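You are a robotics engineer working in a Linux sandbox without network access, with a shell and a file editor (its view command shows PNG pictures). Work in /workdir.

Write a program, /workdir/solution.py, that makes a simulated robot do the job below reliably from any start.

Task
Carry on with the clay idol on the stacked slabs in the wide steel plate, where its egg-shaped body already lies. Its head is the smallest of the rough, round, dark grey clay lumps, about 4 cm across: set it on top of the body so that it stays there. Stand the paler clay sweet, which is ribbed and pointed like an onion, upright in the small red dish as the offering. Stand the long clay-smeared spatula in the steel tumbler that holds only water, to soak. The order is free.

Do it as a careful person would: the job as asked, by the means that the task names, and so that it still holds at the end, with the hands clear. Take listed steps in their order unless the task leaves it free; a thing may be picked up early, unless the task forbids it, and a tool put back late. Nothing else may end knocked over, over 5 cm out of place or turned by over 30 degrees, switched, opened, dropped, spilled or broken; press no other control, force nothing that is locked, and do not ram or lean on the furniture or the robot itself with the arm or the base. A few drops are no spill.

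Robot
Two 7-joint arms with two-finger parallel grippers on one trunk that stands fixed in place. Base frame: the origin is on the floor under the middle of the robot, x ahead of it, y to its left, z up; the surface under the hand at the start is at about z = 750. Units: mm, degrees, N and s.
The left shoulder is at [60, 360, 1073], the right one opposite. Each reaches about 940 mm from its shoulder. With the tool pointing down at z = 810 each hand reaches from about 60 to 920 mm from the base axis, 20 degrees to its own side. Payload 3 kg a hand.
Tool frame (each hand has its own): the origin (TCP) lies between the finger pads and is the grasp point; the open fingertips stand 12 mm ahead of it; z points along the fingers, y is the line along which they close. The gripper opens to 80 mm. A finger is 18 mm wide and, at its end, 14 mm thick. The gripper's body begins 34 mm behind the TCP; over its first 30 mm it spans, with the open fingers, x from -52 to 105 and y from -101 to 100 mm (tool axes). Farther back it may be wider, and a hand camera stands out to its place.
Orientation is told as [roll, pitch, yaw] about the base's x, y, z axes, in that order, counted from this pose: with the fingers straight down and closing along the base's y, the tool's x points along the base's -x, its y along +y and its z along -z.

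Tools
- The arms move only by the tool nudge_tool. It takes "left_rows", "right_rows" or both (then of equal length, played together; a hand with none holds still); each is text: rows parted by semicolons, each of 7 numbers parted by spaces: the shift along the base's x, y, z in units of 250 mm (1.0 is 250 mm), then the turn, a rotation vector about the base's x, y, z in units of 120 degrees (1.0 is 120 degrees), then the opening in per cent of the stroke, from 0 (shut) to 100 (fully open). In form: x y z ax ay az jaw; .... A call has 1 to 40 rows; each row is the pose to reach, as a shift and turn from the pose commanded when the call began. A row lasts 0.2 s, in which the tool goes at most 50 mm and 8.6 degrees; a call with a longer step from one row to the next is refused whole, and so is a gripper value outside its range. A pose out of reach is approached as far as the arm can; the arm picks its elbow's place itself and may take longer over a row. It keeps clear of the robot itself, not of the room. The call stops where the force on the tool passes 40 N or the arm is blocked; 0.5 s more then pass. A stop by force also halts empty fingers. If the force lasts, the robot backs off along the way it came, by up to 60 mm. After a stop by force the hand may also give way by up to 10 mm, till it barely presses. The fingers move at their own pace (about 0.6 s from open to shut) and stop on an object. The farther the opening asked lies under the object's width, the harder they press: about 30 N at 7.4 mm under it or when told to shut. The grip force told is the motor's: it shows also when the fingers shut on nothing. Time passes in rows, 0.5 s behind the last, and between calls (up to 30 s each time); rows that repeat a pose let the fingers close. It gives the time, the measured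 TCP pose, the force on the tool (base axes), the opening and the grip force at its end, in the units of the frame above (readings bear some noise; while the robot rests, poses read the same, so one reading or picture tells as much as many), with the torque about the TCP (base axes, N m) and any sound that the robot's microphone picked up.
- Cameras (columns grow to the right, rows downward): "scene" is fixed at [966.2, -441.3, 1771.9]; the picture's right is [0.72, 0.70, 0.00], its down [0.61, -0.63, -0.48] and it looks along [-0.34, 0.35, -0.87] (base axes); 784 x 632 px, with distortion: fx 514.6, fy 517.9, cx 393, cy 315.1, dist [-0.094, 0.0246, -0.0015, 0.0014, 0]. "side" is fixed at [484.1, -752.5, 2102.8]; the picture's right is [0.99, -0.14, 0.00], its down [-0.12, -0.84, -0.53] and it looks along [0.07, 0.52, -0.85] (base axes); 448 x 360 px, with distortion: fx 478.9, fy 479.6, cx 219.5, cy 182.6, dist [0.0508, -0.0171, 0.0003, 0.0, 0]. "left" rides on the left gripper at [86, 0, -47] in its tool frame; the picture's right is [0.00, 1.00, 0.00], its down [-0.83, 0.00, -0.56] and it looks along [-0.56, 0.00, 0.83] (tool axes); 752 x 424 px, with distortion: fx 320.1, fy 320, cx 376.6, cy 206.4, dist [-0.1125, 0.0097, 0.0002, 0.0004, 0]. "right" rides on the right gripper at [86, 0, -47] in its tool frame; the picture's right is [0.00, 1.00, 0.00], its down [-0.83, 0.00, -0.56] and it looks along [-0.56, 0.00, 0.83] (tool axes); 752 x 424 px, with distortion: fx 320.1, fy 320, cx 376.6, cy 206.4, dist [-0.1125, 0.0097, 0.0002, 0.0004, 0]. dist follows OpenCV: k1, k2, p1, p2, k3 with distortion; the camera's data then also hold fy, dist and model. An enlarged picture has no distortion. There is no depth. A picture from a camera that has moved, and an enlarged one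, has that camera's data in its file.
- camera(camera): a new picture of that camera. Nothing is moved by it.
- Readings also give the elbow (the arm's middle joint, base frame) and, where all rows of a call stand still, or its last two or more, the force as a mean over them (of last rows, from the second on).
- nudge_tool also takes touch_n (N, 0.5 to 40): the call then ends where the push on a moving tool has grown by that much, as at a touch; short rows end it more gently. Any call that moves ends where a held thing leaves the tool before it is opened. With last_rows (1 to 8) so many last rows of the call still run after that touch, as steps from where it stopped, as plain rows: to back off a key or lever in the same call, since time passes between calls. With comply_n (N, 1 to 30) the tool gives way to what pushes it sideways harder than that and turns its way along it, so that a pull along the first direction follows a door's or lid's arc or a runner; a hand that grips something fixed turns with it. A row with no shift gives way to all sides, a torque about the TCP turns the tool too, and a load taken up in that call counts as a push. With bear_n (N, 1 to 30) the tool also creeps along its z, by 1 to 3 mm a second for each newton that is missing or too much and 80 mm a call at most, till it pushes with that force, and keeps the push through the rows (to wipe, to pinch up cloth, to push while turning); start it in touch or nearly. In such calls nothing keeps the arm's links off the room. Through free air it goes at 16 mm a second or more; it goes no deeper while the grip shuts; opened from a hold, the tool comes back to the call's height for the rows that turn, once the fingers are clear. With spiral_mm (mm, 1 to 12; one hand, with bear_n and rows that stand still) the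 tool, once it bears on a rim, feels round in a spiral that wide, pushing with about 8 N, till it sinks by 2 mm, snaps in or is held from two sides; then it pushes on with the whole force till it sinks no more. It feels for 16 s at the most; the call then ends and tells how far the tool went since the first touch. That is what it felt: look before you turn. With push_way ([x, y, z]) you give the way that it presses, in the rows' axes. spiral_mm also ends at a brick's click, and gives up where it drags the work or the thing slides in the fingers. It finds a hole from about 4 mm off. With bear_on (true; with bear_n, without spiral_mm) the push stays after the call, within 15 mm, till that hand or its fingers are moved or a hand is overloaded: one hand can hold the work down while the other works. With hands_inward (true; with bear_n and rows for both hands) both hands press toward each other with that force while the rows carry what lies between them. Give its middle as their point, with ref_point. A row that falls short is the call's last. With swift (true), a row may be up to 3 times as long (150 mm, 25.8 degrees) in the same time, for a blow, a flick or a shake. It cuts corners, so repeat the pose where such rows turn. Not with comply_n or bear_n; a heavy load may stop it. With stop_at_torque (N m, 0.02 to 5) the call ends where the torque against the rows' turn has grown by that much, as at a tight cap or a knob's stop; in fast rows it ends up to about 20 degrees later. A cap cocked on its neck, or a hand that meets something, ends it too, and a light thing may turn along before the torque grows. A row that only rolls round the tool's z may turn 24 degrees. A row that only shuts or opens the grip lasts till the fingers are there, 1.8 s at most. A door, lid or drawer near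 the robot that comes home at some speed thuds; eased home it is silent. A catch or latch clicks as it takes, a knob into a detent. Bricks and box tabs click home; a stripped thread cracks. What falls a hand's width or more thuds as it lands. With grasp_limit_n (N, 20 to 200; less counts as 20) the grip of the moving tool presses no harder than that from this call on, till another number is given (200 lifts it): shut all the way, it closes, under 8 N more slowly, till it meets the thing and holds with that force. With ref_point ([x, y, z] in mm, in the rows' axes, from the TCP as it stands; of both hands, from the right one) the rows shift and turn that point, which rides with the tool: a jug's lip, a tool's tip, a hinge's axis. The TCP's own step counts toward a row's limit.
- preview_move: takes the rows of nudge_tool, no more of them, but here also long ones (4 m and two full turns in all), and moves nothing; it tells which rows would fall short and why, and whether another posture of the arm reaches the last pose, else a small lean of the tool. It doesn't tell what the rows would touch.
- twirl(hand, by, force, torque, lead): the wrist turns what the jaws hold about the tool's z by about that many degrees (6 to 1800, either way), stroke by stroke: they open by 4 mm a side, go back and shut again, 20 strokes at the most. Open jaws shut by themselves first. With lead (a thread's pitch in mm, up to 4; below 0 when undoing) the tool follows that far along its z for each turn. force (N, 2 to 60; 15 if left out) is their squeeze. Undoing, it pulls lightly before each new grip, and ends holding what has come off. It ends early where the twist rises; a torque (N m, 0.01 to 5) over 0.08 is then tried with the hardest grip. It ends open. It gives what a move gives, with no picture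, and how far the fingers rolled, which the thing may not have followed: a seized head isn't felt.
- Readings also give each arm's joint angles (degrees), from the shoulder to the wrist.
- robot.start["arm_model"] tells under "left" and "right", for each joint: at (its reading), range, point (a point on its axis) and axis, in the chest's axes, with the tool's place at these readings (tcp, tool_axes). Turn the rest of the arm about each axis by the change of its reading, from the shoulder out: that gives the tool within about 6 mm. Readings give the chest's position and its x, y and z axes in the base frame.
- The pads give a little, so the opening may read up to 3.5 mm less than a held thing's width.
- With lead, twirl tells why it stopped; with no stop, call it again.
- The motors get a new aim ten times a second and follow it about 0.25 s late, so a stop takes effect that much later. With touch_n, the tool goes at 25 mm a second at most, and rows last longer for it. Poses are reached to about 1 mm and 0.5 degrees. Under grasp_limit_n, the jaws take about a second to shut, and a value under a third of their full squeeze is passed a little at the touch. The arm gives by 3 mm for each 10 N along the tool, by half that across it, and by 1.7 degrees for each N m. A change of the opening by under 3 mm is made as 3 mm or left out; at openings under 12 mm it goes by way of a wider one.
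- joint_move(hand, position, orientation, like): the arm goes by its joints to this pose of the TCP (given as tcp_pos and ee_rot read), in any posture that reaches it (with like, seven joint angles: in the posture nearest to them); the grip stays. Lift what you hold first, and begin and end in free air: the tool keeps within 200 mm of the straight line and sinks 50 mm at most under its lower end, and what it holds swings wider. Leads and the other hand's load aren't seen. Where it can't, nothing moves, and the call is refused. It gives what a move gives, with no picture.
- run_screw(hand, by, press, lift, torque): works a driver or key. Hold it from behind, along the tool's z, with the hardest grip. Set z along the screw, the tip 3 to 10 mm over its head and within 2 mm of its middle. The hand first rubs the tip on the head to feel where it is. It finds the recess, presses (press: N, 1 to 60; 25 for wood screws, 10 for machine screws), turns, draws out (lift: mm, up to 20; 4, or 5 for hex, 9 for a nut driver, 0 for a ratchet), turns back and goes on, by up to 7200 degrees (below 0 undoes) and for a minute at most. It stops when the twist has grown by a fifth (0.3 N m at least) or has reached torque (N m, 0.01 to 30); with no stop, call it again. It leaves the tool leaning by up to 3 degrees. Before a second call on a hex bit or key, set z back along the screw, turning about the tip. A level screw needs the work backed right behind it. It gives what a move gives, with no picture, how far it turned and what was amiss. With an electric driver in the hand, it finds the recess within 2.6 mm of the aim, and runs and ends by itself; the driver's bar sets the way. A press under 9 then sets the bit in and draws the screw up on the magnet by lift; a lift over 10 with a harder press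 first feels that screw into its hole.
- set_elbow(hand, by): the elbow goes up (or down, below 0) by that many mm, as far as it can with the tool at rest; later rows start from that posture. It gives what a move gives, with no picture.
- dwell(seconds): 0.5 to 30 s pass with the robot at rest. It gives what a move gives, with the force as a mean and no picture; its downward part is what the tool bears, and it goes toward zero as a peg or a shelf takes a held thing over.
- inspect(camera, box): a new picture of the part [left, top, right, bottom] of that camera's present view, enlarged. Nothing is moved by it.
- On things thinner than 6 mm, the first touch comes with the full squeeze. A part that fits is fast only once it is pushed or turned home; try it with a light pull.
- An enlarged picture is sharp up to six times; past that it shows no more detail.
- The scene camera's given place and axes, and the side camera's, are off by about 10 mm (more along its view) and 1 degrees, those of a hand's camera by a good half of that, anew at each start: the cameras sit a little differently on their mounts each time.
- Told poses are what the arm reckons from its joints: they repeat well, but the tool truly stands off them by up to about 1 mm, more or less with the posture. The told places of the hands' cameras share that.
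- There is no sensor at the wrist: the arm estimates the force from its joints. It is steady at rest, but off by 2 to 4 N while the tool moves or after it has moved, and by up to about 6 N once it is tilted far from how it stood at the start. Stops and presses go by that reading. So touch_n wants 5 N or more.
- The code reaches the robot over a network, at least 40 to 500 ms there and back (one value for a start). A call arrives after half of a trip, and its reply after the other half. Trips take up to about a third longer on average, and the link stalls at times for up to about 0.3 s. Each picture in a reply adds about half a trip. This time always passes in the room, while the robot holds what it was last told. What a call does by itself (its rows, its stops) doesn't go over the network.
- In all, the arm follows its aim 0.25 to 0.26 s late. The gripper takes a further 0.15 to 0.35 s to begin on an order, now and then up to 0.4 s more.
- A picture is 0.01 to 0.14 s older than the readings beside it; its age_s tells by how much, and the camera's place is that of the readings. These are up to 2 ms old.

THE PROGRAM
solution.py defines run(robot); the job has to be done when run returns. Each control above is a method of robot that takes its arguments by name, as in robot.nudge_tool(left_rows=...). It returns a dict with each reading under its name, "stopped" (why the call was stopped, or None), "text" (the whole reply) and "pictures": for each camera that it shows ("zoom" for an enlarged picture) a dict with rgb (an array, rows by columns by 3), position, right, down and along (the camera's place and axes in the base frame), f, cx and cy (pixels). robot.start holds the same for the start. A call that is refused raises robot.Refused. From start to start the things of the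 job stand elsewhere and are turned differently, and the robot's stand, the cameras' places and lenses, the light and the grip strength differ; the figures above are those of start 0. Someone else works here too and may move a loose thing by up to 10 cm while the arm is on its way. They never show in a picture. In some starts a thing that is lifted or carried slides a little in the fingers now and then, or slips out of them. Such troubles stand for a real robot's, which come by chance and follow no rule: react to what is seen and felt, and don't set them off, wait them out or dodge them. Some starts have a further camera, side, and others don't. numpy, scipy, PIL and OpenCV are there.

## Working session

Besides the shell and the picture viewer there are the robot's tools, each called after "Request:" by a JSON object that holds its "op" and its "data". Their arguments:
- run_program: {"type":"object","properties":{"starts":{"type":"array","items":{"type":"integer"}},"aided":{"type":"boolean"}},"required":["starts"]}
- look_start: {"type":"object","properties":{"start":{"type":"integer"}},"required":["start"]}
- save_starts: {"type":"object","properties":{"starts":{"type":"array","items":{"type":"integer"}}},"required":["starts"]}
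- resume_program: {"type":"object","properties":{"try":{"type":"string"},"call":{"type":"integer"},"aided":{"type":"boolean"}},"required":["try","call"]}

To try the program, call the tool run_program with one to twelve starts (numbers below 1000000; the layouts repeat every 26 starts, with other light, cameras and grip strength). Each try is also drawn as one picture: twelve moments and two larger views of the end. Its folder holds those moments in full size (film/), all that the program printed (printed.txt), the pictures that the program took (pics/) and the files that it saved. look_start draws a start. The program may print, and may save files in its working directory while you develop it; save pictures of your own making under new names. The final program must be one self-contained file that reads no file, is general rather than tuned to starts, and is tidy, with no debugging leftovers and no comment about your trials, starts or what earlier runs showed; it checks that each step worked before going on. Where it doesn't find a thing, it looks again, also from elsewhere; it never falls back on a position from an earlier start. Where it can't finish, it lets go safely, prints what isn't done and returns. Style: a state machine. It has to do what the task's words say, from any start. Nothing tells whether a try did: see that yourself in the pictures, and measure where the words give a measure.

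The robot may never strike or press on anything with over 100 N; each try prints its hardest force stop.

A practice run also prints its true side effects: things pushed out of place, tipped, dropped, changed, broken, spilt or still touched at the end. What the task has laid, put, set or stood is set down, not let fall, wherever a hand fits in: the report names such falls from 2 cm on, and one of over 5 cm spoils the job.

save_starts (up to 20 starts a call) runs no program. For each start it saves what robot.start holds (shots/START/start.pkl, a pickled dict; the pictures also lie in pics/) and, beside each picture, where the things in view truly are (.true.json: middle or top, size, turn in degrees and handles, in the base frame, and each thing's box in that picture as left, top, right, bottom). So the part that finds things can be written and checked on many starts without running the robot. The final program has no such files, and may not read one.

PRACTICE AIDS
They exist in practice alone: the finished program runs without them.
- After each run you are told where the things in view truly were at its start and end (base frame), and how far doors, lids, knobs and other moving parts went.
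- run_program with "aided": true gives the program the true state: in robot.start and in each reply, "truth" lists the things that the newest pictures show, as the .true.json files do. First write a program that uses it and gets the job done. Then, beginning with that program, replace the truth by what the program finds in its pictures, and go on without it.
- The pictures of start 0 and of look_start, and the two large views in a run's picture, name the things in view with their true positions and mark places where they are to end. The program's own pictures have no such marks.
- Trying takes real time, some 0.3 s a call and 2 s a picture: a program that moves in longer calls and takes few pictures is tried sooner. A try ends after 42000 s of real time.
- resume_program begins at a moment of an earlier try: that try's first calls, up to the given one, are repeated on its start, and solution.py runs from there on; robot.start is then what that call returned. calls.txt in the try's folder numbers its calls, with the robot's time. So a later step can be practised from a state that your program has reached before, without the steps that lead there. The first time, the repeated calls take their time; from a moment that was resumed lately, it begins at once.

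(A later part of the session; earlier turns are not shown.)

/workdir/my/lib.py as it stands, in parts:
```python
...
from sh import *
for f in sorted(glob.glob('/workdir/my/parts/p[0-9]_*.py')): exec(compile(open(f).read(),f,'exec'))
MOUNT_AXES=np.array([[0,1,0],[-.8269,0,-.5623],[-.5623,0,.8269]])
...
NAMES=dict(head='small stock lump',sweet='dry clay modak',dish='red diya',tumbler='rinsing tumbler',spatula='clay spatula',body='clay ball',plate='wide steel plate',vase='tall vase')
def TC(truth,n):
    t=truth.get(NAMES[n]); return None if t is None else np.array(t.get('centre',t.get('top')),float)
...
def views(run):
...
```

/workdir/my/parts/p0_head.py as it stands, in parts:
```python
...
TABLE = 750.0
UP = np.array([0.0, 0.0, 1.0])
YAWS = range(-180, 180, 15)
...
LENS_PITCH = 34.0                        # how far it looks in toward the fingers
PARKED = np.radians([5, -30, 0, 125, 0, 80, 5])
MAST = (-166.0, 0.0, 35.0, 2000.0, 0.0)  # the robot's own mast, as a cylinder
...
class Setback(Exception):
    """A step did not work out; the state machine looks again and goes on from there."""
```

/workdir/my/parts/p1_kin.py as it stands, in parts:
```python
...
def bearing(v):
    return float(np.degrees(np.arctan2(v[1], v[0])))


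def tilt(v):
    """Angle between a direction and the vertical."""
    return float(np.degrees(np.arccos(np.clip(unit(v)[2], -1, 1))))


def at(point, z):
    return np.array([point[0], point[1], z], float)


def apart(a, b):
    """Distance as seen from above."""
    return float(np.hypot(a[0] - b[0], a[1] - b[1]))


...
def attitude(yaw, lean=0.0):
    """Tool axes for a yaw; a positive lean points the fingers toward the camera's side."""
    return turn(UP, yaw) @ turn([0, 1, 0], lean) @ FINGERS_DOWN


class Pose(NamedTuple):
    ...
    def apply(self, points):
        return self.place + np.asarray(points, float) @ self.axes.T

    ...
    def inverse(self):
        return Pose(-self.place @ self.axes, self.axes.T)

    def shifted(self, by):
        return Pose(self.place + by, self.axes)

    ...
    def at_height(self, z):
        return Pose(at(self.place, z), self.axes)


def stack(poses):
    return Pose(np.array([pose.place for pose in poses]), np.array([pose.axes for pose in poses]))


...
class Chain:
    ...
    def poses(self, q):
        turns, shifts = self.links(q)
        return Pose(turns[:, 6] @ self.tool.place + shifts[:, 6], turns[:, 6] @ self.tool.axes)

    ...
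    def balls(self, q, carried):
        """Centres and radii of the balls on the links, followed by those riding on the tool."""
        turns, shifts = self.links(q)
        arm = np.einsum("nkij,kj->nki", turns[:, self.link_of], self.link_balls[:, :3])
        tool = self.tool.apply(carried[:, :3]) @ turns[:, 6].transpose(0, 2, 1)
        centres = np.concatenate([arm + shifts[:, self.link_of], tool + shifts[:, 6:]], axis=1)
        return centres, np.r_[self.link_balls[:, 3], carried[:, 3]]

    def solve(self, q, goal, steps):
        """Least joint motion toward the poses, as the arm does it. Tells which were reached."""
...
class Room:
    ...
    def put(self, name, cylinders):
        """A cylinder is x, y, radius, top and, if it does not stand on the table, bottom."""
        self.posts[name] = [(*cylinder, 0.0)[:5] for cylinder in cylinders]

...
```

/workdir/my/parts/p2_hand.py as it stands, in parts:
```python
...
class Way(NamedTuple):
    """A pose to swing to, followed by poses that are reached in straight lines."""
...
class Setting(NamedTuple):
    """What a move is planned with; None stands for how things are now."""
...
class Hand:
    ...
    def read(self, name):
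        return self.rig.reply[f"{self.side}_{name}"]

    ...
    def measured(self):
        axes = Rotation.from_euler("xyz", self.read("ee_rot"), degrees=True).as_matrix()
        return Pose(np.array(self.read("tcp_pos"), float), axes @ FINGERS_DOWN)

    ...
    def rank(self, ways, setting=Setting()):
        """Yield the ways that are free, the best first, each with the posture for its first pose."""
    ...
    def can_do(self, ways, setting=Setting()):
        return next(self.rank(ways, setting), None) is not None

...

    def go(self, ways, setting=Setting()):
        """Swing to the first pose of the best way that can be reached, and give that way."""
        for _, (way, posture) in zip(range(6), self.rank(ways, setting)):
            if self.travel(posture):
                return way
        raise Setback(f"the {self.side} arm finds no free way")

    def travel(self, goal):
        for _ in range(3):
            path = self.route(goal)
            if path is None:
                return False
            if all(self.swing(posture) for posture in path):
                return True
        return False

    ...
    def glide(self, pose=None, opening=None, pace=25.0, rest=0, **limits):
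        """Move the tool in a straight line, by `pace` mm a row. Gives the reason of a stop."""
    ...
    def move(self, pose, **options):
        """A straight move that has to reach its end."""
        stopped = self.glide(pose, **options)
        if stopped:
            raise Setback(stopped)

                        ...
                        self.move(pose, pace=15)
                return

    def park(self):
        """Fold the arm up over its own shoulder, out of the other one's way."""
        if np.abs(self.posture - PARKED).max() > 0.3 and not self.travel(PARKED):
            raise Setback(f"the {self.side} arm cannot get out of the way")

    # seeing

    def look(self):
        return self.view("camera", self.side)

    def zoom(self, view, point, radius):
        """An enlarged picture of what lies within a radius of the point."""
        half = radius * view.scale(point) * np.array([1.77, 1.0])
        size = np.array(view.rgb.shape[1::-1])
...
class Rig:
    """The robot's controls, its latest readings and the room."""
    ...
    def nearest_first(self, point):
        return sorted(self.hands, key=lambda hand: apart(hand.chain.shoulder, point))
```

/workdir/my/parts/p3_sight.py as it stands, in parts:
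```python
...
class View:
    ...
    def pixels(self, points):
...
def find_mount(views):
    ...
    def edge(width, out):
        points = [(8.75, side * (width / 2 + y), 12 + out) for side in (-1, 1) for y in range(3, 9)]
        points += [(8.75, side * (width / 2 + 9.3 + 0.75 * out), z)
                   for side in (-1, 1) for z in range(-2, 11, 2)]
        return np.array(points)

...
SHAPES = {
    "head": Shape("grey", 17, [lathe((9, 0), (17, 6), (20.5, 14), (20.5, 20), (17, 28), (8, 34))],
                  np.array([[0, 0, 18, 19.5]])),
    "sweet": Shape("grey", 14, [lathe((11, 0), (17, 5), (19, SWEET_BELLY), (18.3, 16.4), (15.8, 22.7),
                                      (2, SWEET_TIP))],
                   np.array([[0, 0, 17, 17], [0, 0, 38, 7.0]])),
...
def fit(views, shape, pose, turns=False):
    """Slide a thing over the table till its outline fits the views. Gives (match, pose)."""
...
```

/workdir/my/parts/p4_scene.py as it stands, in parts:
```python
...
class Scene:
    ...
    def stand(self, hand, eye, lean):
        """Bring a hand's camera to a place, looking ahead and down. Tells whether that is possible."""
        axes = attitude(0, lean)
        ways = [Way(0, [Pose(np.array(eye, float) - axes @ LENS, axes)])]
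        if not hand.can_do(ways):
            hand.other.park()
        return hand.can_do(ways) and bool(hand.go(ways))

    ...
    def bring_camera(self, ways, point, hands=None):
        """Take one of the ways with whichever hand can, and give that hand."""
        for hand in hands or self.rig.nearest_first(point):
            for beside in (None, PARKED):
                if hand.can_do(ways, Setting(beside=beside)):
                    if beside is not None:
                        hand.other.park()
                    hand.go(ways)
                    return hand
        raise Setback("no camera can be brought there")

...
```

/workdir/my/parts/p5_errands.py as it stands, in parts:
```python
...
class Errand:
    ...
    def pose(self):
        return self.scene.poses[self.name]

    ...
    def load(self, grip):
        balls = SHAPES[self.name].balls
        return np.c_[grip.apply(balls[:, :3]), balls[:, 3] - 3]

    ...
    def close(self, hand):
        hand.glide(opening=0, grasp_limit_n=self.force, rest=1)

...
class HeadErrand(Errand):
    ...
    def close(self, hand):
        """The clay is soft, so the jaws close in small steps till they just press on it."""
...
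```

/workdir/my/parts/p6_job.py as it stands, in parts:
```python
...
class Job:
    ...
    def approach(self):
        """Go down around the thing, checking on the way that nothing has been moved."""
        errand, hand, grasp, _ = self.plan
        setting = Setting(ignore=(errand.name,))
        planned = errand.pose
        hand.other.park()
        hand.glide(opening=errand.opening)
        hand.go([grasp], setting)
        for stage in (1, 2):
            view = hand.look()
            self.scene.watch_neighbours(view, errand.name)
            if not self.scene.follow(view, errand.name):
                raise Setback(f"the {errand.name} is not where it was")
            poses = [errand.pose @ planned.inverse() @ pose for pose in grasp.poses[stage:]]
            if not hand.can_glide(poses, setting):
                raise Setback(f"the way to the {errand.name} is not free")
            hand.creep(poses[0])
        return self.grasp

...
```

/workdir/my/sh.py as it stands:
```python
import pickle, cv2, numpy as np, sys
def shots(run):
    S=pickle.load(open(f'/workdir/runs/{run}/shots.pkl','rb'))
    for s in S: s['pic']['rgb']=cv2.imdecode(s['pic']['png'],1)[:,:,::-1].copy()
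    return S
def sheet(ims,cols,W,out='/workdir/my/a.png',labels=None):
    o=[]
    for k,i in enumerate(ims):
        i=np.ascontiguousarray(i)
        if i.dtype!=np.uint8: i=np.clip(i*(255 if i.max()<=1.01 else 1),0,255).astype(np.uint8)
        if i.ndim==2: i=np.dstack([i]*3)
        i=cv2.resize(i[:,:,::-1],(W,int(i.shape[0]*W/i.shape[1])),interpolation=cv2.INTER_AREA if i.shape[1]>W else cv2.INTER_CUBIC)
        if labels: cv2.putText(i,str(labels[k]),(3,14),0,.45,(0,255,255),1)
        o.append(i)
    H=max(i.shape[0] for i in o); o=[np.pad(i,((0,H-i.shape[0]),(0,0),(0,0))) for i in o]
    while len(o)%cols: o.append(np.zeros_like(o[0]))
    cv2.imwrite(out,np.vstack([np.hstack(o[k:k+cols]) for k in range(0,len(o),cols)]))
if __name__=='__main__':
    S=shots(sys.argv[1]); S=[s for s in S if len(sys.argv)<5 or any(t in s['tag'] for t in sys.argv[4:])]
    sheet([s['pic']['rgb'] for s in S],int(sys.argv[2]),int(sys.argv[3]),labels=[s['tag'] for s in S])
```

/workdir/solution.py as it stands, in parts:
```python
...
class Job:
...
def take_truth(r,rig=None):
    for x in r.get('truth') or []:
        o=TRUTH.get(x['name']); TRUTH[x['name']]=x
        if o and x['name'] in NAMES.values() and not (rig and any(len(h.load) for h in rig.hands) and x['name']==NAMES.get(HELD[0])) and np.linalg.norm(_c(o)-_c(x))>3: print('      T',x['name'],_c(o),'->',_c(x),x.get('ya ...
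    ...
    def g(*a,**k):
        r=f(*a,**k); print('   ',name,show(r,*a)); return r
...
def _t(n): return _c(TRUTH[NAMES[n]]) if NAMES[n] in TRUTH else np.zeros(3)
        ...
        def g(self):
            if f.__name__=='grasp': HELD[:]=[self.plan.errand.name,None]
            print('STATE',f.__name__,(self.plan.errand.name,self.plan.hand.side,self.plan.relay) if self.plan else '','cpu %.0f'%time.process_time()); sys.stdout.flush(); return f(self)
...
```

```bash
cd /workdir; cat > my/t7.py <<'E'
import sys; sys.path.insert(0,'/workdir/my')
from lib import *
rows=[]
for run in sys.argv[1:]:
    V=views(run)
    seen=set()
    for k,v in enumerate(V):
        if v.zoom or 'calibrate' in v.tag or 'stereo' in v.tag: continue
        for n in('sweet','dish','tumbler'):
            t=v.truth.get(NAMES[n]); c=TC(v.truth,n)
            if c is None or (n=='sweet' and (abs(c[2]-772)>1.5 or t.get('tilt'))): continue
            if n=='dish' and TC(v.truth,'sweet') is not None and apart(TC(v.truth,'sweet'),c)<30 and TC(v.truth,'sweet')[2]<800: continue
            key=(n,v.side,tuple((v.eye/15).round()),tuple(c.round()))
            if key in seen: continue
            seen.add(key)
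            if np.linalg.norm(v.eye-c)>560 or tilt(v.eye-c)>52: continue
            m,p=fit([v],SHAPES[n],Pose(at(c,TABLE)))
            if m<(0.55 if n=='tumbler' else 0.75): continue
            cc=at(c,TABLE+SHAPES[n].level)
            rows.append(dict(run=run,side=v.side,n=n,e=(p.place-c)[:2],ray=cc-v.eye,A=v.tool.axes,C=v.axes,tag=v.tag[:9],m=m,pad=v.tool.apply([9,0,5])-v.eye))
pickle.dump(rows,open('/workdir/my/bias.pkl','wb')); print(len(rows))
E
timeout 560 python my/t7.py $(cd runs; ls -d 010_* 011_*)
cat > my/t8.py <<'E'
import pickle,numpy as np
R=pickle.load(open('/workdir/my/bias.pkl','rb'))
def J(r):
    d=r['ray']; P=np.array([[1,0,-d[0]/d[2]],[0,1,-d[1]/d[2]]])
    T=P@r['A']                                   # shift of the camera, tool axes
    W=np.array([P@np.cross(r['A'][:,k],d-r['pad'])*np.pi/180 for k in range(3)]).T   # turn about the pads
    return T,W
for n in('sweet','dish','tumbler',None):
    rs=[r for r in R if n in(None,r['n'])]
    A=np.vstack([J(r)[0] for r in rs]); b=np.concatenate([r['e'] for r in rs])
    x=np.linalg.lstsq(A,b,rcond=None)[0]; print(n,len(rs),'shift',x.round(2),'rms',b.std().round(2),(b-A@x).std().round(2))
for key in sorted({(r['run'],r['side']) for r in R}):
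    rs=[r for r in R if (r['run'],r['side'])==key]
    A=np.vstack([np.hstack(J(r)) for r in rs]); b=np.concatenate([r['e'] for r in rs])
    x=np.linalg.lstsq(np.vstack([A,np.diag([.2]*3+[1]*3)]),np.r_[b,np.zeros(6)],rcond=None)[0]; print(key,len(rs),x.round(1),b.std().round(2),(b-A@x).std().round(2))
E
python my/t8.py
```

```text
216
sweet 103 shift [-0.35 -0.75  3.62] rms 1.67 1.28
dish 51 shift [ 0.58 -0.48  4.36] rms 2.51 1.27
tumbler 62 shift [-0.25 -0.43  3.52] rms 2.61 1.82
None 216 shift [-0.11 -0.58  3.8 ] rms 2.19 1.51
('010_start1', 'left') 4 [-1.6 -2.4  2.4 -0.3 -0.1  0.2] 1.15 0.36
('010_start1', 'right') 9 [-0.6 -0.1  4.7 -0.1  0.1  0.4] 2.3 0.47
('010_start4', 'left') 16 [-0.1 -0.   4.1  0.3 -0.2  0.2] 1.3 0.52
('010_start4', 'right') 16 [ 0.3 -0.1  4.   0.   0.1  0.1] 2.22 0.65
('011_start0', 'left') 9 [ 0.5 -0.5  3.3 -0.2 -0.  -0.1] 2.26 0.39
('011_start0', 'right') 10 [-0.4 -0.   2.4  0.1  0.1  0.7] 2.53 0.55
('011_start2', 'left') 14 [-0.8 -0.1  3.2  0.4 -0.4 -0. ] 1.56 0.59
('011_start2', 'right') 9 [ 0.  -1.1  3.7 -0.  -0.1  0.1] 1.97 0.52
('011_start3', 'left') 36 [ 0.5 -0.3  3.2  0.1  0.   0. ] 1.02 0.5
('011_start3', 'right') 10 [ 0.2 -1.3  3.7 -0.2  0.6  0.1] 2.9 0.57
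('011_start5', 'left') 8 [-1.1  0.1  5.4  0.5 -0.2 -0.3] 1.9 0.55
('011_start5', 'right') 7 [ 0.4 -0.6  3.8 -0.3 -0.3 -0.3] 1.56 0.55
('011_start6', 'right') 12 [-0.9 -0.2  6.1  0.2  0.   0.1] 2.18 1.04
('011_start7', 'left') 10 [ 0.2  0.   3.4  0.  -0.3  0.1] 1.38 0.61
('011_start7', 'right') 7 [-2.4 -0.1  2.6 -0.3  0.6  0.2] 1.96 0.54
('011_start8', 'left') 11 [ 0.9 -0.   2.9 -0.4 -0.4 -0.9] 3.04 0.56
('011_start8', 'right') 17 [-0.1 -1.1  4.  -0.1  0.4  0.2] 2.36 0.51
('011_start9', 'left') 7 [-0.1 -0.4  3.8  0.1  0.3 -0.2] 1.89 0.28
('011_start9', 'right') 4 [-0.7  0.2  2.3  0.1  0.3  0.2] 0.95 0.19
```

```bash
cd /workdir; grep -A22 "STATE find_target" runs/011_start8/log.txt | grep -c . ; grep -n "STOP\|INHAND spat\| T " runs/011_start8/log.txt | tail -16 | cut -c1-170; grep -n -A8 "STATE grasp ('sweet', 'right'" runs/011_start8/log.txt | sed -n 10,28p | cut -c1-150; python - <<'E'
import sys; sys.path.insert(0,'/workdir/my')
from sh import *
S=shots('011_start8'); I=[k for k,s in enumerate(S) if 'watch' in s['tag']]
sheet([S[i]['pic']['rgb'] for i in I],2,800,labels=I)
E
```

```text
47
210:240.6 nudge right [427.8, -430.8, 803.5] [-0.1, -0.1, -135.1] F [-2.4, 1.2, 10.6] w 13.8 25.1  STOP stopped in row 3 (right hand): the held thing left the tool; the c
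266:298.6 nudge right [428.6, -431.0, 822.7] [0.2, -0.1, -135.1] F [0.7, 0.7, -1.4] w 0.0 0.0  STOP stopped in row 3 (right hand): the held thing left the tool; the comma
322:353.5 nudge right [428.6, -432.0, 822.1] [0.0, 0.1, -135.0] F [-0.1, 0.9, -1.2] w 3.2 0.1  STOP stopped in row 3 (right hand): the held thing left the tool; the comma
378:408.3 nudge right [428.7, -432.4, 824.2] [-0.1, 0.0, -134.9] F [-0.1, 1.4, -1.2] w 0.0 34.9  STOP stopped in row 3 (right hand): the held thing left the tool; the com
434:464.0 nudge right [428.2, -433.5, 822.1] [0.2, 0.2, -135.0] F [0.6, 0.4, -0.7] w 0.0 30.5  STOP stopped in row 3 (right hand): the held thing left the tool; the comma
522:562.0 nudge right [680.5, 58.7, 833.3] [0.0, 20.0, -29.9] F [0.9, 0.5, 0.4] w 40.5 4.0 {'touch_n': 5} STOP stopped in row 8 (right hand): the force on the tool change
565:      INHAND spatula [14.6  0.5 -0.9] 
578:638.9 nudge left [347.2, -122.3, 950.5] [2.7, -84.8, -152.7] F [2.0, -2.4, 2.6] w 10.2 45.5 {'touch_n': 8.0} STOP stopped in row 11 (left hand): the force on the tool
605:679.1 nudge left [342.8, -110.3, 950.2] [-1.9, -85.1, -163.0] F [2.1, 0.1, 1.3] w 10.2 45.1 {'touch_n': 8.0} STOP stopped in row 11 (left hand): the force on the tool
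646:737.7 nudge left [342.0, -109.8, 950.5] [-0.6, -85.1, -164.3] F [1.3, -0.2, 3.8] w 10.0 44.8 {'touch_n': 8.0} STOP stopped in row 11 (left hand): the force on the too
657:      INHAND spatula [14.9 -2.  -0.6] SLID
698:      INHAND spatula [31.4 -0.7 25.9] 
713:      INHAND spatula [32.8 -4.4 42.6] SLID
--
208:STATE grasp ('sweet', 'right', False) cpu 48
209-238.6 nudge right [428.5, -431.7, 789.1] [-0.1, -0.1, -135.1] F [-0.2, 1.1, 7.1] w 30.5 26.0 {'grasp_limit_n': 25}  
210-240.6 nudge right [427.8, -430.8, 803.5] [-0.1, -0.1, -135.1] F [-2.4, 1.2, 10.6] w 13.8 25.1  STOP stopped in row 3 (right hand): the held thing 
211-      INHAND sweet [-2.8  0.3 25.5] 
212-setback in grasp: stopped in row 3 (right hand): the held thing left the tool; the commanded pose is now the measured one
213-STATE recover ('sweet', 'right', False) cpu 48
214-242.8 nudge right [427.9, -430.8, 803.0] [0.0, -0.2, -135.2] F [0.4, 0.7, 0.3] w 56.0 0.1   
215-244.0 nudge right [428.3, -430.6, 830.6] [0.0, -0.1, -135.2] F [0.1, 0.8, -1.4] w 56.0 0.1   
216-245.4 nudge right [428.4, -431.4, 871.2] [0.0, -0.2, -135.2] F [1.1, 0.1, -0.1] w 56.0 0.0   
--
262:STATE grasp ('sweet', 'right', False) cpu 57
263-295.5 nudge right [428.4, -431.3, 789.0] [0.1, -0.1, -134.9] F [-0.5, 0.3, 6.1] w 28.8 24.8 {'grasp_limit_n': 25}  
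264-297.4 nudge right [428.3, -431.4, 802.5] [0.2, -0.1, -135.2] F [-1.8, 2.0, 9.4] w 14.8 22.0   
265-      INHAND sweet [-3.4  0.1 24.5] 
266-298.6 nudge right [428.6, -431.0, 822.7] [0.2, -0.1, -135.1] F [0.7, 0.7, -1.4] w 0.0 0.0  STOP stopped in row 3 (right hand): the held thing left
267-      INHAND sweet [-3.9  0.1 44.7] SLID
268-setback in grasp: stopped in row 3 (right hand): the held thing left the tool; the commanded pose is now the measured one
269-STATE recover ('sweet', 'right', False) cpu 57
```

View /workdir/my/a.png

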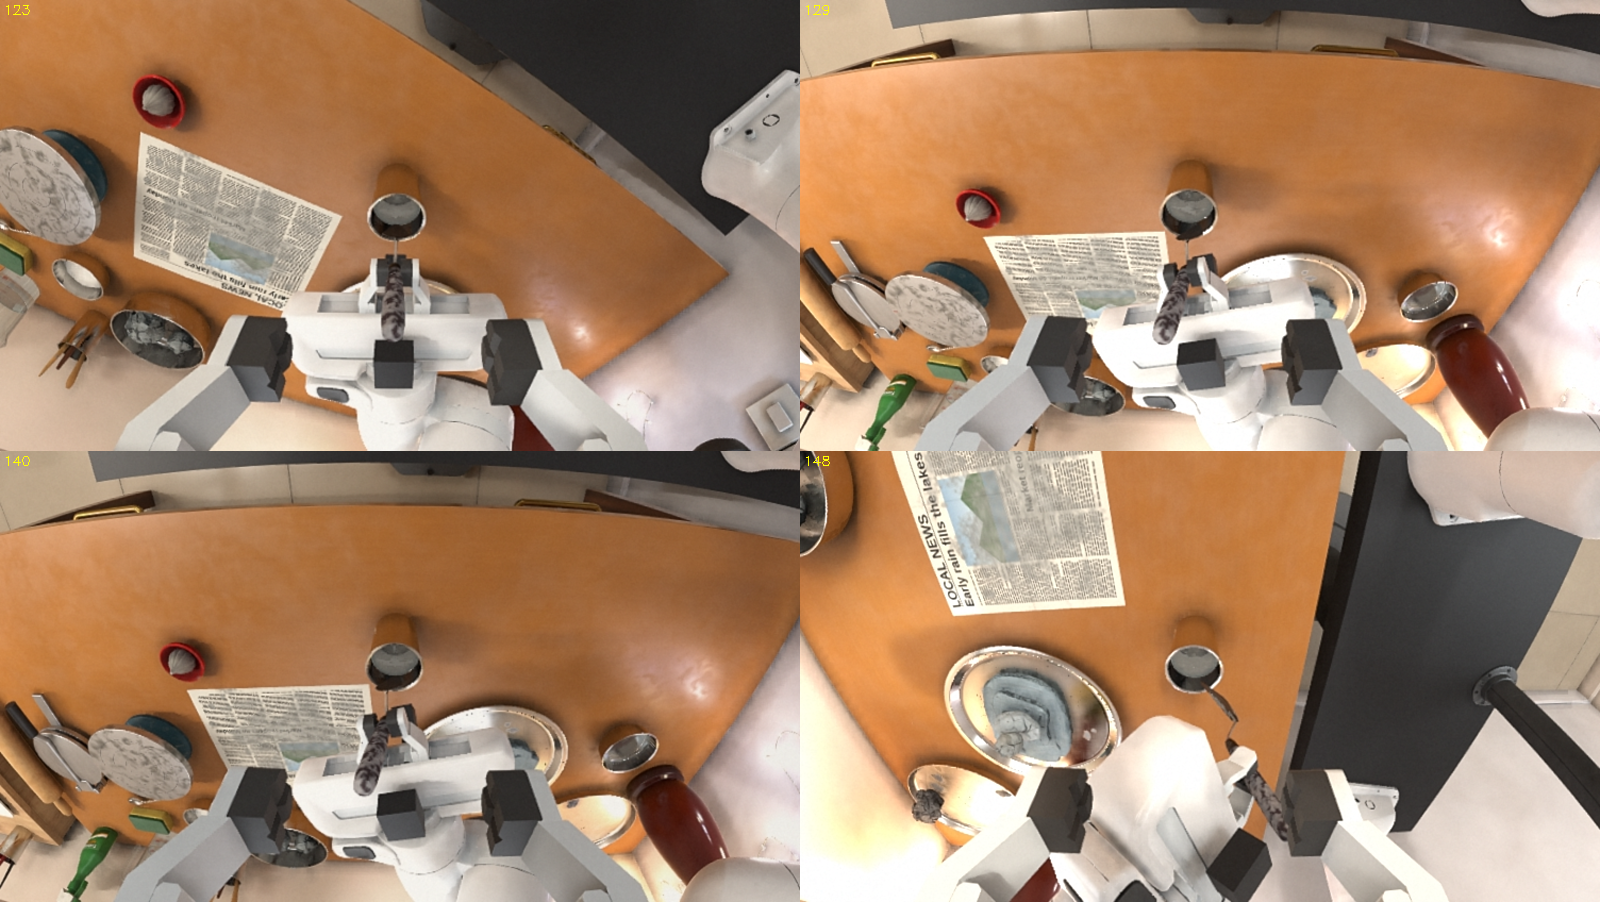

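```bash
cd /workdir; sed -n '574,577p;601,604p;641,645p' runs/011_start8/log.txt | cut -c1-170; python - <<'E'
import sys; sys.path.insert(0,'/workdir/my')
from lib import *
st=pickle.load(open('shots/8/start.pkl','rb'))
class R: start=st
rig=Rig(R); h=rig.left
q=np.radians([[-24,73,76,114,15,64,-109]])
p=h.chain.pose(q[0]); print(p.place)
q2,ok=h.chain.solve(q,stack([p.at_height(950)]),30); print(np.degrees(q2).round(),ok)
c,r=h.chain.balls(q2,h.gripper[:0])
for a,b,l in zip(c[0],r,h.chain.link_of): print(l,a.round(),b,round(a[2]-b))
print(st['arm_model']['left']['range'])
E
ls runs/011_start8/film | head -20; grep -n "stopped\|STOP" runs/011_start8/calls.txt | tail -5 | cut -c1-200; sed -n '1,3p' runs/011_start8/calls.txt | cut -c1-200
```

```text
634.3 joint right [246.6, -178.7, 1144.8] [0.1, -0.2, 30.1] F [0.0, -0.1, -1.3] w 56.5 0.0   [ 33 -58   8 154   7  84   6]
   pic 123 right right watch
   NOTE tumbler [ 379. -104.  750.] err (array([-3.7, -4.6]), 0, 0)
635.9 nudge left [346.9, -122.2, 989.3] [1.1, -85.5, -151.1] F [1.9, -0.6, 1.3] w 10.2 45.0 {'touch_n': 8.0}  
674.1 joint right [231.6, -88.5, 1144.9] [-0.2, -0.1, 0.0] F [1.1, -0.5, 0.2] w 56.5 0.1   [ 54 -44   3 147   2  77  56]
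   pic 129 right right watch
   NOTE tumbler [ 378. -101.  750.] err (array([-4.5, -1.5]), 0, 0)
676.1 nudge left [342.4, -110.1, 989.5] [-2.2, -85.4, -162.8] F [2.0, -0.4, 1.1] w 10.2 45.4 {'touch_n': 8.0}  
731.2 joint right [482.8, -242.6, 1153.7] [2.2, 9.3, 1.4] F [-0.6, 2.5, -0.4] w 56.5 0.1   [ 30 -17 -15 122   0  82  15]
733.1 joint right [226.9, -97.7, 1145.2] [0.2, 0.0, 0.1] F [1.4, 0.9, 0.1] w 56.5 0.0   [ 54 -46   2 148   2  78  55]
   pic 140 right right watch
   NOTE tumbler [ 378. -101.  750.] err (array([-4.9, -1.6]), 0, 0)
734.8 nudge left [341.9, -110.1, 989.5] [-2.0, -85.5, -163.0] F [2.5, -0.5, 0.5] w 10.0 44.9 {'touch_n': 8.0}  
[ 344.39499486 -122.77411511  988.56704948]
[[ -22.   75.   73.  113.   13.   64. -112.]] [ True]
2 [ 201.  418. 1113.] 70.0 1043
2 [ 272.  447. 1134.] 70.0 1064
3 [ 372.  385. 1181.] 68.0 1113
3 [ 378.  406. 1130.] 68.0 1062
3 [ 385.  426. 1079.] 68.0 1011
4 [ 463.  365. 1124.] 70.0 1054
4 [ 466.  310. 1102.] 70.0 1032
4 [ 469.  254. 1080.] 70.0 1010
4 [ 482.  169. 1132.] 50.0 1082
4 [ 484.  123. 1113.] 50.0 1063
4 [ 487.   77. 1095.] 50.0 1045
4 [ 489.   23. 1068.] 65.0 1003
5 [480.  50. 999.] 65.0 934
5 [491. -38. 963.] 58.0 905
5 [526. -18. 967.] 58.0 909
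5 [560.   1. 970.] 58.0 912
[[-164.0, 164.0], [-99.0, 99.0], [-164.0, 164.0], [6.0, 174.0], [-164.0, 164.0], [-33.0, 179.0], [-209.0, 119.0]]
00_0s.png
01_40s.png
02_75s.png
03_100s.png
04_152s.png
05_210s.png
06_293s.png
07_408s.png
08_562s.png
09_659s.png
10_774s.png
11_873s.png
1 1.7 s joint_move
2 3.5 s nudge_tool
3 3.8 s camera
```

```bash
cd /workdir; python - <<'E'
import sys; sys.path.insert(0,'/workdir/my')
from lib import *
for run in ('011_start8','011_start0','011_start3','011_start5','011_start6'):
    S=shots(run)
    print(run, S[4]['truth'].get('clay spatula'))
    for k,s in enumerate(S):
        if 'watch' in s['tag']:
            t=s['truth']['clay spatula']; print('  ',k,{a:b for a,b in t.items() if a not in('name','box','size')},s['truth']['rinsing tumbler']['centre'])
V=views('011_start8'); ims=[]
for k in (123,148):
    v=V[k]; c=at(TC(v.truth,'tumbler'),880); p=v.pixels(c[None])[0].astype(int); ims.append(v.rgb[p[1]-70:p[1]+70,p[0]-70:p[0]+70])
sheet(ims,2,600)
E
```

```text
011_start8 {'name': 'clay spatula', 'centre': [448.0, 488.0, 765.0], 'size': [207.0, 27.0, 40.0], 'yaw': -110.0, 'tilt': 13, 'foot_top_z': [723.0, 807.0]}
   123 {'centre': [349.0, -119.0, 974.0], 'yaw': 29.0, 'tilt': 63, 'foot_top_z': [873.0, 1076.0]} [383.0, -99.0, 799.0]
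   129 {'centre': [352.0, -97.0, 975.0], 'yaw': 15.0, 'tilt': 63, 'foot_top_z': [873.0, 1076.0]} [383.0, -99.0, 799.0]
   140 {'centre': [347.0, -105.0, 975.0], 'yaw': 15.0, 'tilt': 63, 'foot_top_z': [873.0, 1077.0]} [383.0, -99.0, 799.0]
   148 {'centre': [346.0, -111.0, 978.0], 'yaw': 15.0, 'tilt': 63, 'foot_top_z': [876.0, 1079.0]} [383.0, -99.0, 799.0]
011_start0 {'name': 'clay spatula', 'centre': [410.0, 381.0, 765.0], 'size': [207.0, 27.0, 40.0], 'yaw': 133.0, 'tilt': 13, 'foot_top_z': [723.0, 807.0]}
   45 {'centre': [483.0, -169.0, 976.0], 'yaw': 120.0, 'tilt': 63, 'foot_top_z': [875.0, 1078.0]} [468.0, -138.0, 799.0]
011_start3 {'name': 'clay spatula', 'centre': [411.0, 398.0, 765.0], 'size': [207.0, 27.0, 40.0], 'yaw': 147.0, 'tilt': 13, 'foot_top_z': [723.0, 807.0]}
   140 {'centre': [425.0, -235.0, 982.0], 'yaw': 106.0, 'tilt': 54, 'foot_top_z': [886.0, 1078.0]} [419.0, -204.0, 799.0]
011_start5 {'name': 'clay spatula', 'centre': [484.0, 283.0, 765.0], 'size': [207.0, 27.0, 40.0], 'yaw': -90.0, 'tilt': 13, 'foot_top_z': [723.0, 807.0]}
   44 {'centre': [364.0, -120.0, 978.0], 'yaw': 45.0, 'tilt': 63, 'foot_top_z': [876.0, 1079.0]} [388.0, -95.0, 799.0]
011_start6 {'name': 'clay spatula', 'centre': [447.0, 397.0, 765.0], 'size': [207.0, 27.0, 40.0], 'yaw': 146.0, 'tilt': 13, 'foot_top_z': [723.0, 807.0]}
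   150 {'centre': [311.0, -380.0, 978.0], 'yaw': 104.0, 'tilt': 63, 'foot_top_z': [876.0, 1079.0]} [299.0, -345.0, 799.0]
```

View /workdir/my/a.png

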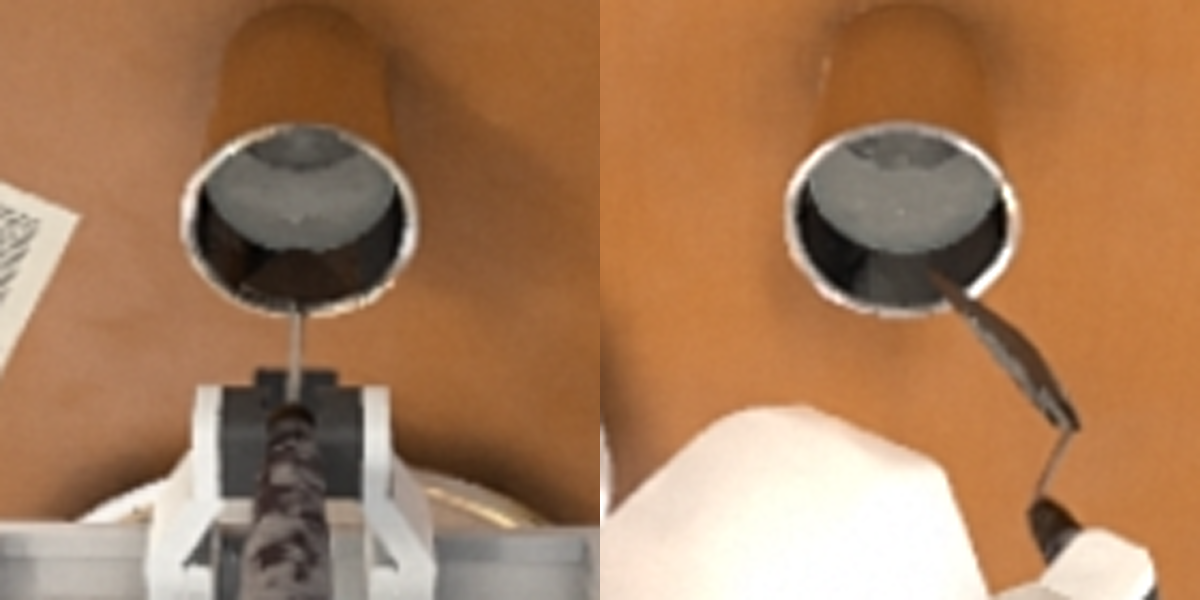

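```bash
cd /workdir; cat > my/ed.py <<'E'
def sub(f,a,b,n=1):
    p='/workdir/my/parts/'+f if f[0]=='p' else '/workdir/my/'+f; s=open(p).read(); assert s.count(a)>=1,(f,a); open(p,'w').write(s.replace(a,b) if n==0 else s.replace(a,b,n))
def span(f,a,z,b):
    p='/workdir/my/parts/'+f if f[0]=='p' else '/workdir/my/'+f; s=open(p).read(); i=s.index(a); j=s.index(z,i) if z else len(s); open(p,'w').write(s[:i]+b+s[j:])
P0,P1,P2,P3,P4,P5,P6='p0_head.py p1_kin.py p2_hand.py p3_sight.py p4_scene.py p5_errands.py p6_job.py'.split()
E
python - <<'E'
import sys; sys.path.insert(0,'my')
from ed import *
sub(P3,'''        points = [(8.75, side * (width / 2 + y), 12 + out) for side in (-1, 1) for y in range(3, 9)]
        points += [(8.75, side * (width / 2 + 9.3 + 0.75 * out), z)
                   for side in (-1, 1) for z in range(-2, 11, 2)]
        return np.array(points)''','''        points = [(0, side * (width / 2 + y), out) for side in (-1, 1) for y in range(3, 9)]
        points += [(0, side * (width / 2 + PAD_THICKNESS + 0.75 * out), z)
                   for side in (-1, 1) for z in range(-14, -1, 2)]
        return PAD_EDGE + points''')
sub(P0,'''PARKED = ''','''PAD_EDGE = np.array([8.75, 0.0, 8.3])    # the far edge of the dark finger pads, as it sees it
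PAD_THICKNESS = 9.3
PARKED = ''')
span(P2,'    def go(self','    def travel','''    def try_to_go(self, ways, setting=Setting()):
        """Swing to the first pose of the best way that can be reached. Gives that way, or None."""
        for _, (way, posture) in zip(range(6), self.rank(ways, setting)):
            if self.travel(posture):
                return way
        return None

    def go(self, ways, setting=Setting()):
        """The same with the other arm out of the way; this has to succeed."""
        self.other.park()
        way = self.try_to_go(ways, setting)
        if way is None:
            raise Setback(f"the {self.side} arm finds no free way")
        return way

''')
span(P2,'        if np.abs(self.posture - PARKED)','    # seeing','''        if np.abs(self.posture - PARKED).max() < 0.1 or self.travel(PARKED):
            return
        if not (self.other.travel(PARKED) and self.travel(PARKED)):
            raise Setback(f"the {self.side} arm cannot get out of the way")

''')
sub(P4,'''        if not hand.can_do(ways):
            hand.other.park()
        return hand.can_do(ways) and bool(hand.go(ways))''','''        if hand.try_to_go(ways):
            return True
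        hand.other.park()
        return bool(hand.try_to_go(ways))''')
sub(P4,'''            for beside in (None, PARKED):
                if hand.can_do(ways, Setting(beside=beside)):
                    if beside is not None:
                        hand.other.park()
                    hand.go(ways)
                    return hand
''','''            if hand.can_do(ways, Setting(beside=PARKED)):
                hand.other.park()
                if hand.try_to_go(ways):
                    return hand
''')
sub(P6,'''        hand.other.park()
        hand.glide(opening=errand.opening)''','''        hand.glide(opening=errand.opening)''')
E
cat > my/x1.py <<'E'

def run(robot):
    out=sys.stdout; sys.stdout=open('log.txt','w'); res=[]
    try:
        take_truth(robot.start); rig=Rig(robot); rig.room.wall=540; rig.room.edge=200
        rig.left.look(); rig.right.look()
        c=_t('tumbler'); rig.room.put('tumbler',[(c[0],c[1],38,850)]); c=_t('head'); rig.room.put('head',[(c[0],c[1],24,787)])
        rig.room.put('vase',[(780,470,120,1500)])
        h=rig.left; rig.right.park()
        if abs(_t('sweet')[1]-38)<3 or abs(_t('sweet')[1]+45)<3:
            h.travel(np.radians([-24,73,76,114,15,64,-109])); p=h.pose
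            for k in range(2):
                s=h.glide(p.shifted(-70*UP),pace=5,touch_n=8); print(rig.reply['text'][:600]); res.append(('air',bool(s),h.pose.place.round())); h.move(p)
            for k in range(8): h.move(p.shifted(-8*k*UP),rest=2)
            h.move(p); h.park()
        h=rig.nearest_first(_t('sweet'))[0]; dice=np.random.default_rng(int(abs(_t('sweet')[1])))
        h.glide(opening=56); base=None
        for k in range(15):
            tips=(9.5,13,15.5)[k%3]; dx=dice.uniform(-4.5,4.5)
            def G(yaw): A=attitude(yaw); return Pose(at(_t('sweet'),TABLE+tips+12)+dx*A[:,0]+dice.uniform(-1,1)*A[:,1],A)
            if base is None:
                w=h.go([Way(0,[G(y).shifted(110*UP),G(y+25),G(y-25),G(y)]) for y in YAWS]); base=bearing(-w.poses[0].axes[:,0]); h.look()
            yaw=base+dice.uniform(-25,25)
            h.move(G(yaw).shifted(40*UP)); g=G(yaw); h.move(g.shifted(30*UP)); h.move(g,pace=10)
            h.glide(opening=0,grasp_limit_n=25,rest=1); w0=h.width; f0=h.squeeze
            s=h.glide(g.shifted(40*UP),pace=15); p=h.measured().inverse().apply(_t('sweet')).round(1); t1=TRUTH[NAMES['sweet']].get('tilt')
            if s or h.width<28: res.append((tips,round(dx,1),w0,f0,'LOST')); h.glide(opening=56)
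            else:
                h.move(g.shifted((19-tips)*UP),pace=8); c0=_t('sweet'); h.glide(opening=h.width+6,rest=1); h.glide(opening=56)
                res.append((tips,round(dx,1),w0,f0,'inhand',p.tolist(),t1,'moved',round(apart(c0,_t('sweet'))),'tilt',TRUTH[NAMES['sweet']].get('tilt')))
            h.move(g.shifted(45*UP))
            if TRUTH[NAMES['sweet']].get('tilt',0)>10: break
    except Exception: traceback.print_exc(file=sys.stdout); res.append('EXC')
    finally:
        sys.stdout.close(); sys.stdout=out; open('res.txt','w').write('\n'.join(map(str,res))+'\n')
E
my/build.sh dev; cat my/x1.py >> solution.py; python -m py_compile solution.py
```

```text
1832 solution.py
```

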